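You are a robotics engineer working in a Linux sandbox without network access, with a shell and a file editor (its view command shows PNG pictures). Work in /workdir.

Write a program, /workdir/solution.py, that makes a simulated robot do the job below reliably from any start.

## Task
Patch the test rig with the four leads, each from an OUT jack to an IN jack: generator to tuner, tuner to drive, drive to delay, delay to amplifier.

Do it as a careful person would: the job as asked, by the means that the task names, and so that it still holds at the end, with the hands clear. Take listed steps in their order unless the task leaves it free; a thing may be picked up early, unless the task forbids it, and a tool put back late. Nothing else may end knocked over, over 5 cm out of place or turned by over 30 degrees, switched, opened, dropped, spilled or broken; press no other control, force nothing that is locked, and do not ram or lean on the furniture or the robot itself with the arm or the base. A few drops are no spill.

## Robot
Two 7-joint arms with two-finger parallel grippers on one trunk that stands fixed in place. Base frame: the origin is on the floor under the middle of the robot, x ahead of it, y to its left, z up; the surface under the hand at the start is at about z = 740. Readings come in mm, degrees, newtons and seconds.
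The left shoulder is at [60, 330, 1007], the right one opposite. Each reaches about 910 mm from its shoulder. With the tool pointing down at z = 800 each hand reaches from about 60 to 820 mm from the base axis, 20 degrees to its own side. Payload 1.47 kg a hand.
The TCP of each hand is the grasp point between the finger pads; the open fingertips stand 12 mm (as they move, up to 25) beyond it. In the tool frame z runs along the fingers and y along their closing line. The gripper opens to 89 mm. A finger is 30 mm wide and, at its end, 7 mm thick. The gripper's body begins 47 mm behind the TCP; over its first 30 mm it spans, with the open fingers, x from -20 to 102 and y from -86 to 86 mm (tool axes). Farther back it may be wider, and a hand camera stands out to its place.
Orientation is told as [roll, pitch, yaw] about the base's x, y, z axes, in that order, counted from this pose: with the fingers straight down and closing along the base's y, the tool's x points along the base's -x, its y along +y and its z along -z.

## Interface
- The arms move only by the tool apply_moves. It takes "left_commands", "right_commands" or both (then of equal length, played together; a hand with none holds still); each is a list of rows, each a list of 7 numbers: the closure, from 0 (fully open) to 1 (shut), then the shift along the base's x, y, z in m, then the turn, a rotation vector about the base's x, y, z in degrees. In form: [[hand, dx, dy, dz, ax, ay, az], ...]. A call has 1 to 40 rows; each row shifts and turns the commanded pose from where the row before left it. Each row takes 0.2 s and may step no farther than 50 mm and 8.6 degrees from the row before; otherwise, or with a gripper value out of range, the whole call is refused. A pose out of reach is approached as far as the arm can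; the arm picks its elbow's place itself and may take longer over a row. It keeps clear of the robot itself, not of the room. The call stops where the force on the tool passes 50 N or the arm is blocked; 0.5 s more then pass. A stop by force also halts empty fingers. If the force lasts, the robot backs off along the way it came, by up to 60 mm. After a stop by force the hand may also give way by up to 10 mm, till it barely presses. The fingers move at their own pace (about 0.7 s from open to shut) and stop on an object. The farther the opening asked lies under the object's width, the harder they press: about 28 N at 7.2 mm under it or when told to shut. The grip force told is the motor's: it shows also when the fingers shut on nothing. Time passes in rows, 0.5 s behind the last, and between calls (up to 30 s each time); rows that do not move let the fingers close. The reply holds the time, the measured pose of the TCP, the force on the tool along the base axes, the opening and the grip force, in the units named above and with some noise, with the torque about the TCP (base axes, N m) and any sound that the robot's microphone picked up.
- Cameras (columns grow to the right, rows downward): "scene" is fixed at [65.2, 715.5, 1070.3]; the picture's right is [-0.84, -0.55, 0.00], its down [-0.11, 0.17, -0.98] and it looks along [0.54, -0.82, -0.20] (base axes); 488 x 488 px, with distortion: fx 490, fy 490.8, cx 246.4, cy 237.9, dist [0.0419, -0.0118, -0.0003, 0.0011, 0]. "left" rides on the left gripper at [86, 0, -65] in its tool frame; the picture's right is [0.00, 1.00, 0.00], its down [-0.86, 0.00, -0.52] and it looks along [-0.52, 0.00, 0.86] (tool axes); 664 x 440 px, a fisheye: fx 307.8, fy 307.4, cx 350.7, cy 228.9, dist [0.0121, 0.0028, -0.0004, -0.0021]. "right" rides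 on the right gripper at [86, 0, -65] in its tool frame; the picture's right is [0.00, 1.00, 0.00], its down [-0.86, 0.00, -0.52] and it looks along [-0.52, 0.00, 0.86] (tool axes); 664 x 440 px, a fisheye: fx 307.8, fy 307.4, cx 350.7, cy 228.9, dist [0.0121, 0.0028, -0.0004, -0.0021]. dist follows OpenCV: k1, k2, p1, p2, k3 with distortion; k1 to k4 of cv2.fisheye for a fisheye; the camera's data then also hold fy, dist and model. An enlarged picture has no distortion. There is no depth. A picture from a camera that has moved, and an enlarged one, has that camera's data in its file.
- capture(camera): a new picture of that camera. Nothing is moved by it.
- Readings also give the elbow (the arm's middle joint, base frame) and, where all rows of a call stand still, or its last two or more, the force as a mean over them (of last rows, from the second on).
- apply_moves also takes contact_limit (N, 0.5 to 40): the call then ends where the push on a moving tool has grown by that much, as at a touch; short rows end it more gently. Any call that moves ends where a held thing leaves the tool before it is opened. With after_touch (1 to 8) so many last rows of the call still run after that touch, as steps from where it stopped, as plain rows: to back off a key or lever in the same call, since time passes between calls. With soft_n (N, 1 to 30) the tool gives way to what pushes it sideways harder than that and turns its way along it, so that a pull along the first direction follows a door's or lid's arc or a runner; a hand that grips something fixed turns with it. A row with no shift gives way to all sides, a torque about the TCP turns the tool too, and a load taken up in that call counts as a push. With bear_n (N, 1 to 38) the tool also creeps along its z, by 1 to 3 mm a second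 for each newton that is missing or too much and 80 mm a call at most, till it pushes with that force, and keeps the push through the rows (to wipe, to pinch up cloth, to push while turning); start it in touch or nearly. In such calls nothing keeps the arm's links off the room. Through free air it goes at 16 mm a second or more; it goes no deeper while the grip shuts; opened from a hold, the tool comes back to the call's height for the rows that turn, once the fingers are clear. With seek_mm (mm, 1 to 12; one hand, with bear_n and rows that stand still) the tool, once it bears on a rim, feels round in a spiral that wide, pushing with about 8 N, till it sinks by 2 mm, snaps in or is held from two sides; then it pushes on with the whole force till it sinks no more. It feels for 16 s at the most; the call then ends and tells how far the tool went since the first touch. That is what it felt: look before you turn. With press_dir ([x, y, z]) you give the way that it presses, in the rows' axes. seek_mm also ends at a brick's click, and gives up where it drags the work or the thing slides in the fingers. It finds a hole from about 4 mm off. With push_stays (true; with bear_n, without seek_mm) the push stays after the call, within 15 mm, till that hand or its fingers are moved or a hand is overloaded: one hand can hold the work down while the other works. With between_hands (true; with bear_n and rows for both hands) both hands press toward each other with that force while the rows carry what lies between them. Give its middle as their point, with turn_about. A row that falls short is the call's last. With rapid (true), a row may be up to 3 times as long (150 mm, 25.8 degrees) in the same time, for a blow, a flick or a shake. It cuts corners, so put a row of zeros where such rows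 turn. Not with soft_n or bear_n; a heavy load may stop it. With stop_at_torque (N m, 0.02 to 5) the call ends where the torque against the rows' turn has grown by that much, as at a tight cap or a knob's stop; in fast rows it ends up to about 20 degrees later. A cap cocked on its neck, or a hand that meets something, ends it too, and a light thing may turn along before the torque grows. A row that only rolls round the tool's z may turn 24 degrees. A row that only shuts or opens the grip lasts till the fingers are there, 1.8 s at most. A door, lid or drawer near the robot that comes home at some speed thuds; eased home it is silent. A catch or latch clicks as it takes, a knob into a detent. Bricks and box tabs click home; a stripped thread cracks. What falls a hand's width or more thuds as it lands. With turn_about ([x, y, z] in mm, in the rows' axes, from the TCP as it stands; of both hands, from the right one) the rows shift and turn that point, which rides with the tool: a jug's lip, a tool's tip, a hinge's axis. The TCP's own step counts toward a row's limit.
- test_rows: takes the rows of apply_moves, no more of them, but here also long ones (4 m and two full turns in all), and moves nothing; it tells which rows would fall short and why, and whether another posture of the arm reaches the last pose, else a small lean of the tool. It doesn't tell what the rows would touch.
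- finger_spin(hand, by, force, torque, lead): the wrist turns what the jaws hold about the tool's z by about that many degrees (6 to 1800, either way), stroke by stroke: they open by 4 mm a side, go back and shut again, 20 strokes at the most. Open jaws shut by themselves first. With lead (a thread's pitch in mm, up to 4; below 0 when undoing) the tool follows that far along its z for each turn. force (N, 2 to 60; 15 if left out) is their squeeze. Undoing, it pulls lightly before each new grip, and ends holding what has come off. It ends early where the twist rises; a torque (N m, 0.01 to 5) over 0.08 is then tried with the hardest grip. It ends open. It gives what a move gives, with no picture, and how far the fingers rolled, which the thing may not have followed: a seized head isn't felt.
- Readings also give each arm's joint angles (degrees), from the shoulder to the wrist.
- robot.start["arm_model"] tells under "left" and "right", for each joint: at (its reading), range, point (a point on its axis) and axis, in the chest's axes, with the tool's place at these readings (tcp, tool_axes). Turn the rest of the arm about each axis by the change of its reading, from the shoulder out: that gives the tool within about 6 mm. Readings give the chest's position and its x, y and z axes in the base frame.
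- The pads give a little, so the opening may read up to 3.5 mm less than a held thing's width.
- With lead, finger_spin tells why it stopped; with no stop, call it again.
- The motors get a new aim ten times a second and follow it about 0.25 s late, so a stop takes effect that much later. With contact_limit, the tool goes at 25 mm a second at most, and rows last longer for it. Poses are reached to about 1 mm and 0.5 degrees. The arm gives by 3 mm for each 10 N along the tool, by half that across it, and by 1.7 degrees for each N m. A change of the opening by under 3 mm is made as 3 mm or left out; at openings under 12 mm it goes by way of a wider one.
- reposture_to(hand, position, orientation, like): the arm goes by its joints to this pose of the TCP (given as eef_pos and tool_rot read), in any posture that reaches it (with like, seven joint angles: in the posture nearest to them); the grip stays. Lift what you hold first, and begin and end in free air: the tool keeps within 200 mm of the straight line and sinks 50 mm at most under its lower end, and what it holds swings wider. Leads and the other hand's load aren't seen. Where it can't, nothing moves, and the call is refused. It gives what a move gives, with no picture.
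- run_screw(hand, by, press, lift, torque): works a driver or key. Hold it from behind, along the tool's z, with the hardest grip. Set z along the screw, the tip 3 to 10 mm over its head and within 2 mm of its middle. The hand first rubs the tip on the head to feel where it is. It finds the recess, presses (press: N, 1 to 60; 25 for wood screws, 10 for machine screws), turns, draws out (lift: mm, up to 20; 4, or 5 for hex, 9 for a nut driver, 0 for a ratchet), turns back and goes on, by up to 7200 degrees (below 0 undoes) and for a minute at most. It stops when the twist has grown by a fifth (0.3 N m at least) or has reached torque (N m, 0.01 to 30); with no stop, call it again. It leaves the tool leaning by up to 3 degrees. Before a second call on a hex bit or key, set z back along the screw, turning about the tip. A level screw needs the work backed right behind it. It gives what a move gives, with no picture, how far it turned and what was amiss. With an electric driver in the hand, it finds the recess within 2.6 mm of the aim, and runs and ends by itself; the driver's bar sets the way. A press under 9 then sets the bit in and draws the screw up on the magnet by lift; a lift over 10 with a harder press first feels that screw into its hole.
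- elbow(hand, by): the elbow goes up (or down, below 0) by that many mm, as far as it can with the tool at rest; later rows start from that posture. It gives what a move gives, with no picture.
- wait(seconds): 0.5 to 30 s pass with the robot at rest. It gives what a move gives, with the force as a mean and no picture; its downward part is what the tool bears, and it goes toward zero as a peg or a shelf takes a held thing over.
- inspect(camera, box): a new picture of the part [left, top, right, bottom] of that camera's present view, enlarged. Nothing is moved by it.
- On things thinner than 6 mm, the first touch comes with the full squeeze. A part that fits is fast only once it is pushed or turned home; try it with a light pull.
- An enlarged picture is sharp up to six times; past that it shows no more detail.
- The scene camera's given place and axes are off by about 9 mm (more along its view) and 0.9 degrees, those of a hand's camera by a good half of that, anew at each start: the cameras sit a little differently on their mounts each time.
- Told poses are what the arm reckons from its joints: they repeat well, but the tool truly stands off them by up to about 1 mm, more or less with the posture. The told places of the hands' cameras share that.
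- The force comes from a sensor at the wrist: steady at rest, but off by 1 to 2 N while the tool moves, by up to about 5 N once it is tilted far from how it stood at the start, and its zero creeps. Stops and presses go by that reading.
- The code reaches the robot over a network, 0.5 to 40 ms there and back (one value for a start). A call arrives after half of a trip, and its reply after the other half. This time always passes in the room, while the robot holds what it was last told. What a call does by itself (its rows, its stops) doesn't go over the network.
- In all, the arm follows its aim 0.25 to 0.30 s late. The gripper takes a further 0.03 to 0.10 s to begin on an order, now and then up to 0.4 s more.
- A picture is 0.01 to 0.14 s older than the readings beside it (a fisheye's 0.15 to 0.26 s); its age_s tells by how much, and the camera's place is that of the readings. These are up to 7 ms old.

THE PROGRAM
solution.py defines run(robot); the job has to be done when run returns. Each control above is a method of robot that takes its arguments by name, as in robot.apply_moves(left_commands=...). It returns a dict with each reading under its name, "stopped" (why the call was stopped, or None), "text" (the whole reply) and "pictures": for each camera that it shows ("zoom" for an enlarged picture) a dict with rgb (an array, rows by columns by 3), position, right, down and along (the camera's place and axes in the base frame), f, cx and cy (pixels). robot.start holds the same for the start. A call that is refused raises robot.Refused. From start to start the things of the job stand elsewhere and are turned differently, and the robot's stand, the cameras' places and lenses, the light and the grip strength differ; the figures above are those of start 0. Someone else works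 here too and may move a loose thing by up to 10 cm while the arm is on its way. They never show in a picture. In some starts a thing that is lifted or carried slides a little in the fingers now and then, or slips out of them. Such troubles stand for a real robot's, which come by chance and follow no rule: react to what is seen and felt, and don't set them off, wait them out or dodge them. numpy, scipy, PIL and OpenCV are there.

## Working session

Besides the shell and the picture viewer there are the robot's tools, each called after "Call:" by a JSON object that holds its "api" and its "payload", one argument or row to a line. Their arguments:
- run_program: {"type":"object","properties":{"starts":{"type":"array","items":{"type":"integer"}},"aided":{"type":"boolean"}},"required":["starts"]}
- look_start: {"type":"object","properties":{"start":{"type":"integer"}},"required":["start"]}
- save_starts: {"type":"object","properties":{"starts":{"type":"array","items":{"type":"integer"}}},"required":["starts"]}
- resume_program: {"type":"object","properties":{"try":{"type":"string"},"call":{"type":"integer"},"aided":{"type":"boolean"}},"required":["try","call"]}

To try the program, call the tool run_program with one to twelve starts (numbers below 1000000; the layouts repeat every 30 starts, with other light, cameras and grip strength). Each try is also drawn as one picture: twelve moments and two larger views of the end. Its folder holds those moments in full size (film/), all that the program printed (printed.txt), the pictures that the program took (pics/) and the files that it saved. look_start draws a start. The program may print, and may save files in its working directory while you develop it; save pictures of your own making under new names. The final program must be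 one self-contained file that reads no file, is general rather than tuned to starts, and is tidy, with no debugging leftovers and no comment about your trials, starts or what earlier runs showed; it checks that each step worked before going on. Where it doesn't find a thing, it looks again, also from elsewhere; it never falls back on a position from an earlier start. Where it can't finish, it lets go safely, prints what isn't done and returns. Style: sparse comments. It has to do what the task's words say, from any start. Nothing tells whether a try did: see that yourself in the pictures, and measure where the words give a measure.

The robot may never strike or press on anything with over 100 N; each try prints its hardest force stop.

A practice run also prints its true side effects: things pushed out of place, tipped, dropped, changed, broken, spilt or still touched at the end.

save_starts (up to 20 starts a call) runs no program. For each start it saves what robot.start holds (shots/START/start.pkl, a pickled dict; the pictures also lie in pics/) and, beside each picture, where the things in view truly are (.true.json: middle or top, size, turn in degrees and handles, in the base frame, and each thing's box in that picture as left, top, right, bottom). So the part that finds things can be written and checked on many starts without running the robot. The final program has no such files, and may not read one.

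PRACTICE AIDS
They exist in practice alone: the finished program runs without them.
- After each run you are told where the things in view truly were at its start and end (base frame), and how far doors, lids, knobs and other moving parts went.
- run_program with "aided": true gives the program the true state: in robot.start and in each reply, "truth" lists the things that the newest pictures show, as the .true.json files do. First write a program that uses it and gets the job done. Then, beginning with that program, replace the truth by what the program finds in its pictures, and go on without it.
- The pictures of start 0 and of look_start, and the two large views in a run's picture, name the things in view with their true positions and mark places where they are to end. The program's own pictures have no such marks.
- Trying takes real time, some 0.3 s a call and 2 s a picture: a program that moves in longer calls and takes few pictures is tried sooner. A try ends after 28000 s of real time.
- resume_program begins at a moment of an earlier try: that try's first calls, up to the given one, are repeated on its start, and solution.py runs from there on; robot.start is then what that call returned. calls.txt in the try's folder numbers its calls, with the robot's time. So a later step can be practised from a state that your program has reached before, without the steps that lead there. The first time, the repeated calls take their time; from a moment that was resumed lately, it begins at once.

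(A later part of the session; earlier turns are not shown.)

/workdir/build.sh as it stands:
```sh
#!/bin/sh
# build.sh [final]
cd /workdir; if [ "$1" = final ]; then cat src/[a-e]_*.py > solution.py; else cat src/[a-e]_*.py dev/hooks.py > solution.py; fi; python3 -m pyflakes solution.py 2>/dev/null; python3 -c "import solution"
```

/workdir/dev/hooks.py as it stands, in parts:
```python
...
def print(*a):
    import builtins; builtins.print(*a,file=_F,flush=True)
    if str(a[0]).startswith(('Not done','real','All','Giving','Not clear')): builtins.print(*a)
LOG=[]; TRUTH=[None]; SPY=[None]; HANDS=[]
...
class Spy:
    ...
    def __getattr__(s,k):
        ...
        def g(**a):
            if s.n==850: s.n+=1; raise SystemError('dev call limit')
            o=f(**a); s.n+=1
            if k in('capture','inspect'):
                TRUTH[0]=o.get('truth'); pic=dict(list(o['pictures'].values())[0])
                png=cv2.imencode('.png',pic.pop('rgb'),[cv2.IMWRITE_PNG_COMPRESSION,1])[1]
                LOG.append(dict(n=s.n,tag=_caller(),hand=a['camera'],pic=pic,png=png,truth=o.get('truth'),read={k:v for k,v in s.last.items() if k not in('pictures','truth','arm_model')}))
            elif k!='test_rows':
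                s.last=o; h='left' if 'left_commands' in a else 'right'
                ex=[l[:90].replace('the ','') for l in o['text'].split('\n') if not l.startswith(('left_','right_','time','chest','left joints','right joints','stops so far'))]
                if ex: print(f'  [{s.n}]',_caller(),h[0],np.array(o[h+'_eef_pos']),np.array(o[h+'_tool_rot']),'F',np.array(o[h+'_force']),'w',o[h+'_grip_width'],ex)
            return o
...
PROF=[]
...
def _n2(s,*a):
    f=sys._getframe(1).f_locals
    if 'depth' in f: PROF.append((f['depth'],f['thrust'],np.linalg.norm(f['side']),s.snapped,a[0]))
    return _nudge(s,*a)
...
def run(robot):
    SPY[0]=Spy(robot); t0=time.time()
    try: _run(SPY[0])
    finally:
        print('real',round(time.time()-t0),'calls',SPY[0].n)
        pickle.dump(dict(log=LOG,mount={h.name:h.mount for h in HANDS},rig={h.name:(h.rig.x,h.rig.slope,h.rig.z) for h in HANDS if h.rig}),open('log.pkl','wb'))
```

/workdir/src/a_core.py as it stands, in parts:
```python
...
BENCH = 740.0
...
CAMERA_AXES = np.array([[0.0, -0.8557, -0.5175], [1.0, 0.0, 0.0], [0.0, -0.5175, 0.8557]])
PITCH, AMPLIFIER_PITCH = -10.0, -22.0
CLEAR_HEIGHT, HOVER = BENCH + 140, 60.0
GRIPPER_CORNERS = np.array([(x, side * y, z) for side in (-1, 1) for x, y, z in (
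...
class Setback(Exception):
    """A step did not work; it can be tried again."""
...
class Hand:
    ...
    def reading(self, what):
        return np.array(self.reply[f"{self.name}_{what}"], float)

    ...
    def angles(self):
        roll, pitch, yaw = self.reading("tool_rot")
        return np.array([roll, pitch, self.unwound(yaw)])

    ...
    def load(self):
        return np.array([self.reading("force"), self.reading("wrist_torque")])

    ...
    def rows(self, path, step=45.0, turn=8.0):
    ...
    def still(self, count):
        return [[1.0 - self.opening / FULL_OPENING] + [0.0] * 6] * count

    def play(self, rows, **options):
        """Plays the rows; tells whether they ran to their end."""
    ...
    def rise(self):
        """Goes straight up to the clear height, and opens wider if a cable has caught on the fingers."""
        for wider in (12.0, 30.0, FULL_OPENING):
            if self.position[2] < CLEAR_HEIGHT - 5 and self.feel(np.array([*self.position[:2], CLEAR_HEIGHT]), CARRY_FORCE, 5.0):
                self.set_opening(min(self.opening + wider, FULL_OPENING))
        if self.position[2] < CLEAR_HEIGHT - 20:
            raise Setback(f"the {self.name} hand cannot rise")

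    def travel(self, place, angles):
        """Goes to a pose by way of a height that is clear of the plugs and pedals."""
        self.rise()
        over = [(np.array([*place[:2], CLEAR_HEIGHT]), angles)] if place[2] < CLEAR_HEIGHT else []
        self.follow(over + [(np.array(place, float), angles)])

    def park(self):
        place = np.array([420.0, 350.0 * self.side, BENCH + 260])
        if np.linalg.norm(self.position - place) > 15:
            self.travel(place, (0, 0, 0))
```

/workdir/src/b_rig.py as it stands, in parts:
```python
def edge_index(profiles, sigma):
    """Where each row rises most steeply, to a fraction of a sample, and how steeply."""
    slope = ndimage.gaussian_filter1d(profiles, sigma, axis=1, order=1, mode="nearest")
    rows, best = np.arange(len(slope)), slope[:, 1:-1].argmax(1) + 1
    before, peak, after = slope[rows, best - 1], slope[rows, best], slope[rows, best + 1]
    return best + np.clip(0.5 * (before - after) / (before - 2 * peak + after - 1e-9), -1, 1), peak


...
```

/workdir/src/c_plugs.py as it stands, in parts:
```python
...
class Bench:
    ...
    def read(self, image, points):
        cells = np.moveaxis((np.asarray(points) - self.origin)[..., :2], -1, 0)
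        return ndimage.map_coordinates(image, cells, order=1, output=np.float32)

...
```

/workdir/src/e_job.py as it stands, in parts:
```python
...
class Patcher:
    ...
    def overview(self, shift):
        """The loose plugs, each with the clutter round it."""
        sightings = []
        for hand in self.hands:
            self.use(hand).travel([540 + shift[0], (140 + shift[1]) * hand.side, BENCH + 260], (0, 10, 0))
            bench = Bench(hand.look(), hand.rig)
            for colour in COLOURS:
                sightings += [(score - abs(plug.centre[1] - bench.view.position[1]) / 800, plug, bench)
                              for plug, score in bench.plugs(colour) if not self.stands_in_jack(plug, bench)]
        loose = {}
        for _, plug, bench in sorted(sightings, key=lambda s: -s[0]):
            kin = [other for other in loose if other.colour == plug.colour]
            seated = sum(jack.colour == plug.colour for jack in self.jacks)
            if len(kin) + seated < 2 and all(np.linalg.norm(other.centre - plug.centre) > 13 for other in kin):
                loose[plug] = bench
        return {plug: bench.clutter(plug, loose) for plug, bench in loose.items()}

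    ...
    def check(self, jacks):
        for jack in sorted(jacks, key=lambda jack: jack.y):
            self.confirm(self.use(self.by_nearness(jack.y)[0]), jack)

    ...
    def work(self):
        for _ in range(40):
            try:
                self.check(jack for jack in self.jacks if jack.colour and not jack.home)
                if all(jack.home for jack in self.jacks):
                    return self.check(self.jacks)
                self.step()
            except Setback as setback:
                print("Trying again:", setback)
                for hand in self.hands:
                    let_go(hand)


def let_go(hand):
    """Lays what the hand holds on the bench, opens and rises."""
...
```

```bash
cd /workdir && python3 - <<'EOF'
import pickle,numpy as np,glob
np.set_printoptions(precision=2,suppress=True,linewidth=200)
s=pickle.load(open('shots/0/start.pkl','rb'))
for h in('left','right'):
    m=s['arm_model'][h]
    for k in m: print(h,k,np.array(m[k]).tolist())
np.set_printoptions(precision=0)
for i in range(0,30):
    try: s=pickle.load(open(f'shots/{i}/start.pkl','rb'))
    except: continue
    print(i,np.array(s['left_eef_pos']),np.array(s['left_joint angles']),np.array(s['right_eef_pos']),np.array(s['right_joint angles']))
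EOF
```

```text
left at [61.29, -30.2, -23.44, 120.76, -11.56, 87.38, -138.69]
left range [[-175.0, 175.0], [-116.0, 118.0], [-175.0, 175.0], [-3.0, 181.0], [-175.0, 175.0], [-95.0, 178.0], [-175.0, 175.0]]
left point [[60.0, 330.0, 0.0], [60.0, 330.0, 0.0], [-10.8, 459.3, 253.2], [27.5, 432.8, 277.5], [297.5, 216.5, 337.7], [297.5, 216.5, 337.7], [354.6, 166.3, 240.7]]
left axis [[0.0, 0.0, -1.0], [0.8771, 0.4804, 0.0], [0.2416, -0.4412, -0.8643], [0.6395, 0.7423, -0.2001], [-0.7507, 0.659, 0.0455], [0.6597, 0.7515, 0.0], [-0.0002, 0.0001, 1.0]]
left slides [False, False, False, False, False, False, False]
left tcp [354.6, 166.3, 90.9]
left tool_axes [[-1.0, -0.0006, -0.0002], [-0.0006, 1.0, -0.0001], [0.0002, -0.0001, -1.0]]
right at [79.0, -33.6, -45.17, 119.78, -23.15, 85.65, -139.1]
right range [[-175.0, 175.0], [-116.0, 118.0], [-175.0, 175.0], [-3.0, 181.0], [-175.0, 175.0], [-95.0, 178.0], [-175.0, 175.0]]
right point [[60.0, -330.0, 0.0], [60.0, -330.0, 0.0], [29.1, -489.2, 244.0], [71.5, -466.0, 264.5], [353.7, -262.1, 309.9], [353.7, -262.1, 309.9], [411.2, -212.2, 212.9]]
right axis [[0.0, 0.0, 1.0], [-0.9816, 0.1909, 0.0], [-0.1056, -0.5432, 0.8329], [-0.5793, 0.7144, 0.3925], [0.754, 0.6526, -0.075], [-0.6544, 0.7561, 0.0004], [0.0003, 0.0008, -1.0]]
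right slides [False, False, False, False, False, False, False]
right tcp [411.3, -212.1, 63.1]
right tool_axes [[-1.0, 0.0005, -0.0003], [0.0005, 1.0, 0.0008], [0.0003, 0.0008, -1.0]]
0 [ 355.  166. 1098.] [  61.  -30.  -23.  121.  -12.   87. -139.] [ 411. -212. 1070.] [  79.  -34.  -45.  120.  -23.   86. -139.]
1 [ 359.  156. 1089.] [  62.  -28.  -24.  121.  -11.   85. -138.] [ 428. -177. 1043.] [  84.  -27.  -50.  120.  -21.   79. -139.]
2 [ 446.  124. 1025.] [  52.   -8.  -22.  116.   -3.   72. -149.] [ 390. -249. 1071.] [  74.  -41.  -42.  124.  -26.   89. -139.]
3 [ 427.  175. 1048.] [  61.  -19.  -33.  120.  -11.   77. -148.] [ 377. -104. 1093.] [  47.  -17.  -10.  114.   -3.   83. -142.]
4 [ 441.  140. 1028.] [  40.  -10.  -13.  118.   -2.   72. -151.] [ 418. -198. 1024.] [  80.  -31.  -49.  125.  -23.   77. -139.]
5 [ 587.  291. 1008.] [ 120.  -34.  -97.   96.  -34.   81. -152.] [ 343. -189. 1115.] [  60.  -34.  -22.  121.  -12.   91. -140.]
6 [ 428.  177. 1050.] [  39.  -16.  -14.  119.   -4.   76. -154.] [ 419. -198. 1070.] [  81.  -31.  -46.  118.  -22.   85. -139.]
7 [ 390.  250. 1060.] [  35.  -29.  -17.  127.   -8.   80. -158.] [ 440. -143. 1011.] [  83.  -17.  -51.  120.  -14.   71. -142.]
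8 [ 346.  184. 1105.] [  61.  -34.  -24.  122.  -13.   90. -139.] [ 369. -130. 1088.] [  60.  -23.  -21.  118.   -8.   84. -139.]
9 [ 367.  136. 1076.] [  61.  -25.  -23.  121.  -10.   82. -138.] [ 360. -155. 1087.] [  58.  -28.  -21.  121.  -10.   85. -140.]
10 [ 428.  244. 1026.] [  34.  -20.  -18.  127.   -6.   73. -161.] [ 429. -173. 1035.] [  82.  -25.  -49.  121.  -19.   77. -140.]
11 [ 440.  144. 1062.] [  46.  -12.  -18.  113.   -4.   78. -151.] [ 426. -181. 1039.] [  82.  -27.  -49.  121.  -20.   78. -140.]
12 [ 485.  225. 1005.] [  94.  -26.  -69.  118.  -25.   74. -145.] [ 461. -243. 1006.] [  89.  -35.  -63.  122.  -31.   78. -141.]
13 [ 415.  205. 1020.] [  38.  -21.  -16.  128.   -6.   72. -155.] [ 486. -224. 1007.] [ 103.  -38.  -71.  116.  -36.   80. -137.]
14 [ 435.  157. 1040.] [  40.  -13.  -14.  118.   -3.   74. -152.] [ 418. -199. 1038.] [  81.  -32.  -48.  124.  -24.   80. -138.]
15 [ 377.  108. 1075.] [  52.  -18.  -14.  117.   -4.   81. -141.] [ 427. -312. 1053.] [  62.  -34.  -45.  123.  -23.   83. -155.]
16 [ 468.  249. 1036.] [  73.  -22.  -53.  118.  -18.   77. -153.] [ 430. -174. 1037.] [  82.  -25.  -49.  120.  -20.   78. -140.]
17 [ 355.  165. 1110.] [  61.  -29.  -23.  118.  -11.   89. -139.] [ 398. -235. 1045.] [  76.  -39.  -45.  127.  -26.   84. -138.]
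18 [ 403.  228. 1104.] [  36.  -24.  -15.  117.   -6.   86. -157.] [ 424. -187. 1064.] [  82.  -29.  -48.  118.  -21.   83. -139.]
19 [ 407.  220. 1066.] [  66.  -30.  -37.  122.  -17.   83. -146.] [ 360. -154. 1085.] [  59.  -28.  -22.  122.  -10.   84. -140.]
20 [ 369.  132. 1078.] [  61.  -24.  -23.  120.   -9.   82. -138.] [ 362. -150. 1109.] [  58.  -26.  -20.  117.   -9.   88. -140.]
21 [ 376.  108. 1103.] [  51.  -18.  -13.  112.   -4.   85. -141.] [ 408. -278. 1114.] [  80.  -42.  -46.  114.  -29.   98. -141.]
22 [ 357.  161. 1093.] [  61.  -29.  -24.  121.  -11.   86. -139.] [ 415. -204. 1020.] [  80.  -32.  -48.  127.  -24.   77. -138.]
23 [ 417.  201. 1090.] [  38.  -20.  -15.  116.   -5.   83. -156.] [ 442. -136. 1044.] [  55.  -11.  -26.  115.   -5.   75. -149.]
24 [ 459.  187. 1060.] [  67.  -15.  -42.  113.  -10.   79. -151.] [ 419. -196. 1064.] [  81.  -31.  -47.  119.  -22.   84. -139.]
25 [ 400.  232. 1098.] [  36.  -25.  -15.  118.   -6.   86. -158.] [ 421. -192. 1026.] [  81.  -30.  -49.  124.  -22.   77. -139.]
26 [ 374.  115. 1102.] [  52.  -19.  -14.  114.   -5.   85. -141.] [ 366. -137. 1089.] [  59.  -24.  -21.  119.   -9.   84. -139.]
27 [ 446.  123. 1019.] [  52.   -8.  -22.  117.   -3.   71. -149.] [ 422. -191. 1079.] [  82.  -29.  -47.  116.  -21.   85. -140.]
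28 [ 446.  124. 1010.] [  42.   -8.  -13.  118.   -2.   70. -150.] [ 386. -254. 1114.] [  76.  -41.  -40.  117.  -25.   96. -140.]
29 [ 450.  212. 1088.] [  63.  -18.  -38.  111.  -11.   84. -153.] [ 408. -218. 1077.] [  78.  -35.  -44.  119.  -23.   87. -139.]
```

```bash
cd /workdir && python3 - <<'EOF'
import pickle,numpy as np
np.set_printoptions(precision=0,suppress=True,linewidth=200)
for r,h,N in (('017_start32','right',8),('017_start36','right',22),('017_start36','left',12)):
    d=pickle.load(open(f'runs/{r}/log.pkl','rb')); print(r,h)
    for e in [e for e in d['log'] if e['hand']==h][1:N]:
        R=e['read']; print(e['n'],e['tag'][:5],np.array(R[h+'_eef_pos']),np.array(R[h+'_tool_rot'])[1:],np.array(R[h+'_joint angles']),np.array(R[h+'_elbow']))
EOF
```

```text
017_start32 right
5 see_f [ 350. -200.  860.] [ 5. -0.] [-46. -41.  67. 149.  44.  64. 168.] [ -29. -171. 1242.]
7 sweep [ 480. -130.  956.] [-35.   0.] [-44. -50.  74. 144.  59.  32. 170.] [ -60. -145. 1207.]
9 sweep [560.   0. 880.] [-35.   0.] [-70. -70.  97. 116.  77.  41. 175.] [  16.  -51. 1101.]
11 sweep [ 560. -120.  890.] [-35.   0.] [-70. -62.  93. 130.  85.  38. 154.] [  22.  -67. 1141.]
13 sweep [ 560. -240.  880.] [-35.  -0.] [-78. -57.  91. 138.  94.  38. 132.] [  63.  -79. 1167.]
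28 overv [ 539. -140. 1000.] [10. -0.] [-103.  -47.   93.   87.   46.  100.  171.] [ 161. -131. 1204.]
37 take_ [594.  35. 828.] [-10.   6.] [-95. -75.  98.  86.  75.  73. 174.] [ 135.  -50. 1076.]
017_start36 right
5 see_f [ 350. -200.  860.] [ 5. -0.] [  81.  -30.  -58.  151.  -28.   55. -134.] [  85. -458. 1275.]
7 sweep [ 480. -128.  956.] [-35.   0.] [  69.  -19.  -39.  144.  -60.   32. -105.] [  71. -396. 1297.]
9 sweep [560.  -0. 879.] [-35.  -0.] [  70.   21.  -36.  121.  -33.   17. -111.] [ 139. -203. 1265.]
11 sweep [ 561. -120.  890.] [-35.   0.] [  65.    9.  -44.  134.  -46.   10. -113.] [ 129. -269. 1290.]
13 sweep [ 560. -241.  880.] [-35.  -0.] [  53.    4.  -49.  143.  -50.   -1. -125.] [ 126. -309. 1297.]
28 overv [ 541. -140. 1000.] [10. -0.] [  58.   22.  -47.   89.   18.   86. -171.] [ 167. -230. 1266.]
77 gap [650. -17. 893.] [-10.  -0.] [  56.   42.  -38.   80.   24.   57. -164.] [ 214. -159. 1196.]
79 overv [ 541. -141. 1000.] [10. -0.] [  56.   21.  -43.   89.   16.   86. -170.] [ 168. -236. 1268.]
131 overv [ 540. -139. 1000.] [10.  0.] [  57.   21.  -45.   89.   17.   86. -171.] [ 169. -232. 1266.]
206 overv [ 540. -140. 1000.] [10. -0.] [  59.   22.  -47.   89.   18.   86. -171.] [ 167. -229. 1266.]
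254 overv [ 540. -139. 1000.] [10.  0.] [  60.   22.  -49.   89.   19.   86. -172.] [ 166. -227. 1265.]
260 study [574. -30. 940.] [10. -0.] [  55.   41.  -42.   72.   29.   87. -166.] [ 215. -170. 1204.]
307 overv [ 540. -139. 1000.] [10. -0.] [  64.   24.  -54.   89.   21.   87. -173.] [ 164. -217. 1262.]
313 study [587. -97. 940.] [10. -0.] [  54.   38.  -45.   78.   28.   85. -173.] [ 214. -185. 1217.]
316 take_ [569. -85. 827.] [-10. -56.] [  78.   44.  -58.  104.   34.   53. -117.] [ 151. -120. 1198.]
322 inser [632. -85. 809.] [-10.  -0.] [  49.   38.  -29.   99.   20.   40. -167.] [ 221. -183. 1210.]
352 gap [650. -85. 893.] [-10.  -0.] [  48.   33.  -30.   91.   15.   51. -165.] [ 213. -200. 1227.]
354 overv [ 540. -140. 1000.] [10.  0.] [  47.   18.  -32.   90.   12.   85. -167.] [ 171. -251. 1272.]
360 study [ 600. -257.  940.] [10. -0.] [ 136.  -60.  -92.   84.  -54.   99. -140.] [ 281. -470. 1149.]
363 take_ [ 624. -253.  828.] [-10. -10.] [ 126.  -63. -100.  108.  -76.   69. -118.] [ 259. -513. 1130.]
370 inser [ 631. -124.  809.] [-10.   0.] [ 146.  -66. -104.   98.  -77.   69. -118.] [ 315. -439. 1114.]
017_start36 left
17 see_f [350. 200. 860.] [5. 0.] [  39.  -17.  -16.  152.   -4.   49. -154.] [  39.  366. 1302.]
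19 sweep [480. 130. 955.] [-35.   0.] [  26.  -15.    2.  146.  -42.   23. -117.] [  36.  340. 1304.]
21 sweep [560.   0. 879.] [-35.   0.] [ 28.  18.   8. 118. -58.  26. -95.] [ 181.  256. 1269.]
23 sweep [560. 120. 890.] [-35.  -0.] [  18.    7.    4.  132.  -59.   15. -104.] [ 143.  299. 1291.]
25 sweep [560. 240. 880.] [-35.  -0.] [   8.    3.   -4.  141.  -62.    2. -115.] [ 129.  324. 1296.]
31 overv [ 541.  140. 1000.] [10.  0.] [  29.   16.  -11.   90.    6.   84. -162.] [ 180.  275. 1274.]
33 study [600.  43. 940.] [10.  0.] [  30.   38.   -7.   66.    8.   85. -156.] [ 256.  222. 1204.]
36 take_ [593.  42. 827.] [-10.   5.] [  40.   30.  -12.  103.    0.   39. -144.] [ 214.  214. 1234.]
43 inser [632. -17. 809.] [-10.  -0.] [  40.   44.   -9.   84.    2.   45. -148.] [ 250.  184. 1184.]
82 overv [ 540.  139. 1000.] [10.  0.] [  34.   17.  -16.   90.    8.   84. -164.] [ 178.  269. 1273.]
84 study [600. 116. 940.] [10.  0.] [  30.   32.  -14.   77.   10.   82. -165.] [ 238.  241. 1229.]
```

View /workdir/start0/pics/000_scene.png

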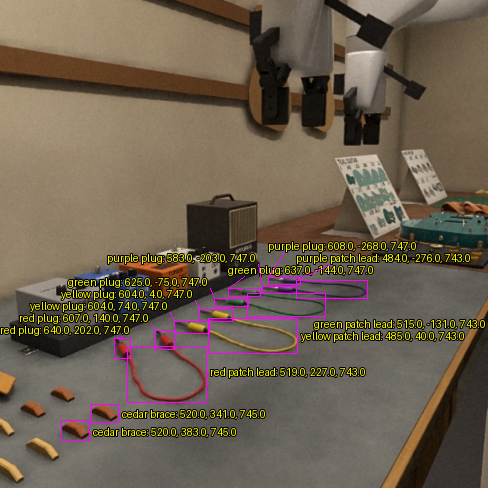

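```bash
cd /workdir && cat > dev/exp4.py <<'EOF'
np.set_printoptions(precision=0,suppress=True,linewidth=200)
def run(robot):
    H=[Hand(robot,'right'),Hand(robot,'left')]
    def P(t,h): print(t,h.name[0],h.position,h.angles[1:],h.reading('joint angles'),h.reading('elbow'),'t',h.reply['time'])
    for h in H: P('start',h)
    h=H[0]
    for like,place in (([-30,35,45,95,-25,90,-160],[500,380,1040]),([100,-45,-70,105,-40,90,-140],[440,330,1060])):
        try:
            h.reply=robot.reposture_to(hand=h.name,position=[place[0],place[1]*h.side,place[2]],orientation=[0,0,0],like=like)
            print([l for l in h.reply['text'].split('\n') if not l.startswith(('left','right','chest'))])
        except robot.Refused as e: print('refused',e)
        P('rep',h)
        for rep in range(2):
          for p,a in (([540,140,1000],(0,10,0)),([577,354,940],(0,10,0)),([560,350,828],(0,-22,46*h.side)),([650,310,810],(0,-22,0)),([650,310,893],(0,-10,0)),([540,140,1000],(0,10,0)),([600,40,940],(0,10,0)),([600,40,828],(0,-10,-30*h.side)),([650,-100,810],(0,-10,0)),(place,(0,0,0))):
            try: h.travel([p[0],p[1]*h.side,p[2]],a)
            except Setback as e: print(e)
            if rep==0 or p is place or p[1]==354: P(' ',h)
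EOF
cat src/a_core.py dev/exp4.py > solution.py
```

```text
(no output)
```

Call:
{"api": "run_program", "payload": {
  "starts": [32],
  "aided": true
}}

```text
start 32: the program ran to its end; ended at 146 s after 58 calls; force stops 0; side effects: none; picture: runs/018_start32/film.png
truly, at the start (base frame, mm): red patch lead middle [491.0, 61.0, 743.0]; red plug middle [604.0, 108.0, 747.0], turned -84.0 degrees; red plug middle [612.0, 38.0, 747.0], turned -84.0 degrees; yellow patch lead middle [507.0, -101.0, 743.0]; yellow plug middle [616.0, -43.0, 747.0], turned -78.0 degrees; yellow plug middle [630.0, -112.0, 747.0], turned -78.0 degrees; green patch lead middle [479.0, -200.0, 743.0]; green plug middle [598.0, -166.0, 747.0], turned -90.0 degrees; green plug middle [598.0, -236.0, 747.0], turned -90.0 degrees; purple patch lead middle [424.0, -370.0, 743.0]; purple plug middle [506.0, -277.0, 747.0], turned -57.0 degrees; purple plug middle [543.0, -336.0, 747.0], turned -57.0 degrees; cedar brace middle [520.0, 241.0, 745.0], turned 0.0 degrees; cedar brace middle [520.0, 283.0, 745.0], turned 0.0 degrees; cedar brace middle [600.0, 241.0, 745.0], turned 0.0 degrees; cedar brace middle [600.0, 283.0, 745.0], turned 0.0 degrees
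truly, at the end (base frame, mm): red patch lead middle [491.0, 61.0, 743.0]; red plug middle [604.0, 108.0, 747.0], turned -84.0 degrees; red plug middle [612.0, 38.0, 747.0], turned -84.0 degrees; yellow patch lead middle [507.0, -101.0, 743.0]; yellow plug middle [616.0, -43.0, 747.0], turned -78.0 degrees; yellow plug middle [630.0, -112.0, 747.0], turned -78.0 degrees; green patch lead middle [479.0, -200.0, 743.0]; green plug middle [598.0, -166.0, 747.0], turned -90.0 degrees; green plug middle [598.0, -236.0, 747.0], turned -90.0 degrees; purple patch lead middle [424.0, -370.0, 743.0]; purple plug middle [506.0, -277.0, 747.0], turned -57.0 degrees; purple plug middle [543.0, -336.0, 747.0], turned -57.0 degrees; cedar brace middle [520.0, 241.0, 745.0], turned 0.0 degrees; cedar brace middle [520.0, 283.0, 745.0], turned 0.0 degrees; cedar brace middle [600.0, 241.0, 745.0], turned 0.0 degrees; cedar brace middle [600.0, 283.0, 745.0], turned 0.0 degrees
8. -78.  56. -78.] [ 180. -495. 1224.] t 14.2
  r [ 649. -310.  809.] [-22.  -0.] [ -60.   57.   71.  114.  -84.   47. -127.] [ 229. -528. 1151.] t 19.5
  r [ 650. -310.  893.] [-10.   0.] [ -58.   54.   80.  101.  -62.   67. -142.] [ 234. -508. 1170.] t 24.3
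  r [ 539. -140. 1000.] [10.  0.] [ -37.   47.   86.   87.  -40.   96. -131.] [ 265. -418. 1204.] t 26.4
  r [600. -40. 939.] [10.  0.] [  -8.   58.   70.   62.  -46.   96. -131.] [ 322. -315. 1147.] t 27.9
  r [601. -40. 828.] [-10.  30.] [ -26.   61.   73.   98.  -68.   63. -145.] [ 320. -399. 1135.] t 30.7
  r [650. 100. 810.] [-10.   0.] [  13.   73.   61.   52.  -67.   74. -120.] [ 330. -222. 1070.] t 35.5
  r [ 500. -380. 1040.] [-0. -0.] [ -88.   51.  112.  109.  -46.   94. -149.] [ 115. -543. 1208.] t 42.4
  r [ 577. -354.  940.] [10.  0.] [ -59.   51.   83.   92.  -46.   92. -152.] [ 223. -502. 1187.] t 46.4
  r [ 500. -380. 1040.] [ 0. -0.] [ -89.   48.  112.  109.  -44.   93. -151.] [ 111. -535. 1216.] t 77.7
['time: 81.7']
rep r [ 440. -330. 1060.] [-0. -0.] [  82.  -48.  -55.  118.  -38.   94. -144.] [  76. -533. 1224.] t 81.7
  r [ 540. -140. 1001.] [10.  0.] [ 144.  -39. -102.   88.  -31.   91. -136.] [ 246. -400. 1228.] t 83.7
  r [ 577. -354.  940.] [10.  0.] [ 122.  -43. -104.   94.  -38.   87. -156.] [ 214. -481. 1212.] t 85.8
  r [ 560. -350.  828.] [-22. -46.] [ 120.  -25. -117.  129.  -66.   42.  -83.] [ 175. -432. 1262.] t 89.1
  r [ 650. -310.  811.] [-22.   0.] [ 126.  -46. -120.  115.  -73.   36. -130.] [ 230. -487. 1194.] t 94.4
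  r [ 650. -310.  893.] [-10.  -0.] [ 125.  -44. -109.  103.  -52.   59. -146.] [ 226. -479. 1204.] t 99.0
  r [ 541. -140. 1000.] [10.  0.] [ 145.  -39. -102.   88.  -32.   92. -136.] [ 248. -399. 1227.] t 101.1
  r [600. -40. 940.] [10.  0.] [ 174.  -54. -116.   63.  -39.   93. -133.] [ 315. -310. 1159.] t 102.7
  r [600. -39. 828.] [-10.  30.] [ 157.  -54. -114.   98.  -60.   57. -147.] [ 310. -383. 1160.] t 105.4
the right hand did not get to [650. 100. 810.]: out of reach
  r [634.  53. 879.] [-10.  10.] [ 175.  -76.  -92.   70.  -84.   87. -125.] [ 348. -301. 1078.] t 111.8
  r [ 440. -330. 1059.] [-0. -0.] [ 105.  -75.  -51.  115.  -56.  116. -127.] [ 170. -584. 1116.] t 114.9
  r [ 577. -354.  940.] [10.  0.] [ 122.  -73.  -78.   91.  -67.  110. -142.] [ 251. -538. 1101.] t 118.7
the right hand did not get to [650. 100. 810.]: out of reach
  r [ 440. -331. 1061.] [0. 0.] [ 106.  -76.  -50.  114.  -57.  117. -126.] [ 175. -584. 1111.] t 146.2
```

```bash
cd /workdir && head -8 runs/018_start32/printed.txt | cut -c1-200
```

```text
start r [ 453. -383. 1027.] [0. 0.] [-66. -26.  49. 123.  20.  76. 155.] [  56. -226. 1286.] t 0.0
start l [ 455.   80. 1015.] [ 0. -0.] [  28.   -2.    5.  111.    0.   71. -148.] [  96.  306. 1301.] t 0.0
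['time: 6.7']
rep r [ 500. -380. 1040.] [ 0. -0.] [ -86.   55.  113.  108.  -49.   97. -147.] [ 125. -553. 1193.] t 6.7
  r [ 539. -140. 1000.] [10.  0.] [ -37.   48.   87.   88.  -40.   96. -130.] [ 266. -420. 1202.] t 8.8
  r [ 577. -354.  940.] [10.  0.] [ -60.   54.   86.   93.  -49.   94. -150.] [ 224. -511. 1177.] t 10.9
  r [ 561. -350.  828.] [-22. -46.] [-69.  40.  77. 128. -78.  56. -78.] [ 180. -495. 1224.] t 14.2
  r [ 649. -310.  809.] [-22.  -0.] [ -60.   57.   71.  114.  -84.   47. -127.] [ 229. -528. 1151.] t 19.5
```

```bash
cd /workdir && python3 - <<'EOF'
p='src/a_core.py'; s=open(p).read()
a=s.index("    def park(self"); b=s.index("def edge_index") if "def edge_index" in s else len(s)
s=s[:a]+'''    def park(self):
        """Goes aside, in a posture with the elbow out, which leaves the wrist free to turn both ways."""
        place = np.array([500.0, 380.0 * self.side, BENCH + 320])
        if np.linalg.norm(self.position - place) > 15:
            self.rise()
            self.play(self.rows([(place, (0, 0, 0))]) + self.still(2))
        if np.linalg.norm(self.position - place) > 15 or np.abs(self.reading("joint angles") - HOME_POSTURE).max() > 35:
            try:
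                self.reply = self.robot.reposture_to(hand=self.name, position=place.tolist(), orientation=[0, 0, 0],
                                                     like=HOME_POSTURE)
            except self.robot.Refused as refusal:
                raise Setback(f"the {self.name} arm cannot get aside: {refusal}") from refusal


'''+s[b:]
s=s.replace("PITCH, AMPLIFIER_PITCH = -10.0, -22.0\n","HOME_POSTURE = [-85.0, 45.0, 110.0, 105.0, -42.0, 95.0, -150.0]\nPITCH, AMPLIFIER_PITCH = -10.0, -22.0\n")
open(p,'w').write(s)
p='src/e_job.py'; s=open(p).read()
s=s.replace('''            try:
                self.check(jack for jack in self.jacks if jack.colour and not jack.home)
''','''            try:
                for hand in self.hands:
                    let_go(hand)
                    hand.park()
                self.check(jack for jack in self.jacks if jack.colour and not jack.home)
''')
s=s.replace('''                print("Trying again:", setback)
                for hand in self.hands:
                    let_go(hand)
''','''                print("Trying again:", setback)
''')
open(p,'w').write(s)
p='dev/hooks.py'; s=open(p).read()
s=s.replace("s.last=o; h='left' if 'left_commands' in a else 'right'","s.last=o; h=a.get('hand') or ('left' if 'left_commands' in a else 'right')\n                if k=='reposture_to': print(f'  [{s.n}] reposture',h,np.array(o[h+'_joint angles']).round())")
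s=s.replace("s.snapped,a[0]))","s.snapped,a[0])); STEPS.append((s.name,SPY[0].n,len(PROF),f['depth'],s.position,f['commanded']-a[0] if 'shift' in f and a[0] is f['shift'] else f['commanded'],f['force'],f['torque'],f['twist'],s.angles,s.snapped))")
s=s.replace("PROF=[]\n","PROF=[]; STEPS=[]\n")
s=s.replace("pickle.dump(dict(log=LOG,","pickle.dump(STEPS,open('steps.pkl','wb'))\n        pickle.dump(dict(log=LOG,")
s=s.replace("elif k!='test_rows':","elif k=='test_rows': s.n-=0; s.t=getattr(s,'t',0)+1\n            else:")
open(p,'w').write(s)
EOF
./build.sh
```

```text
(no output)
```

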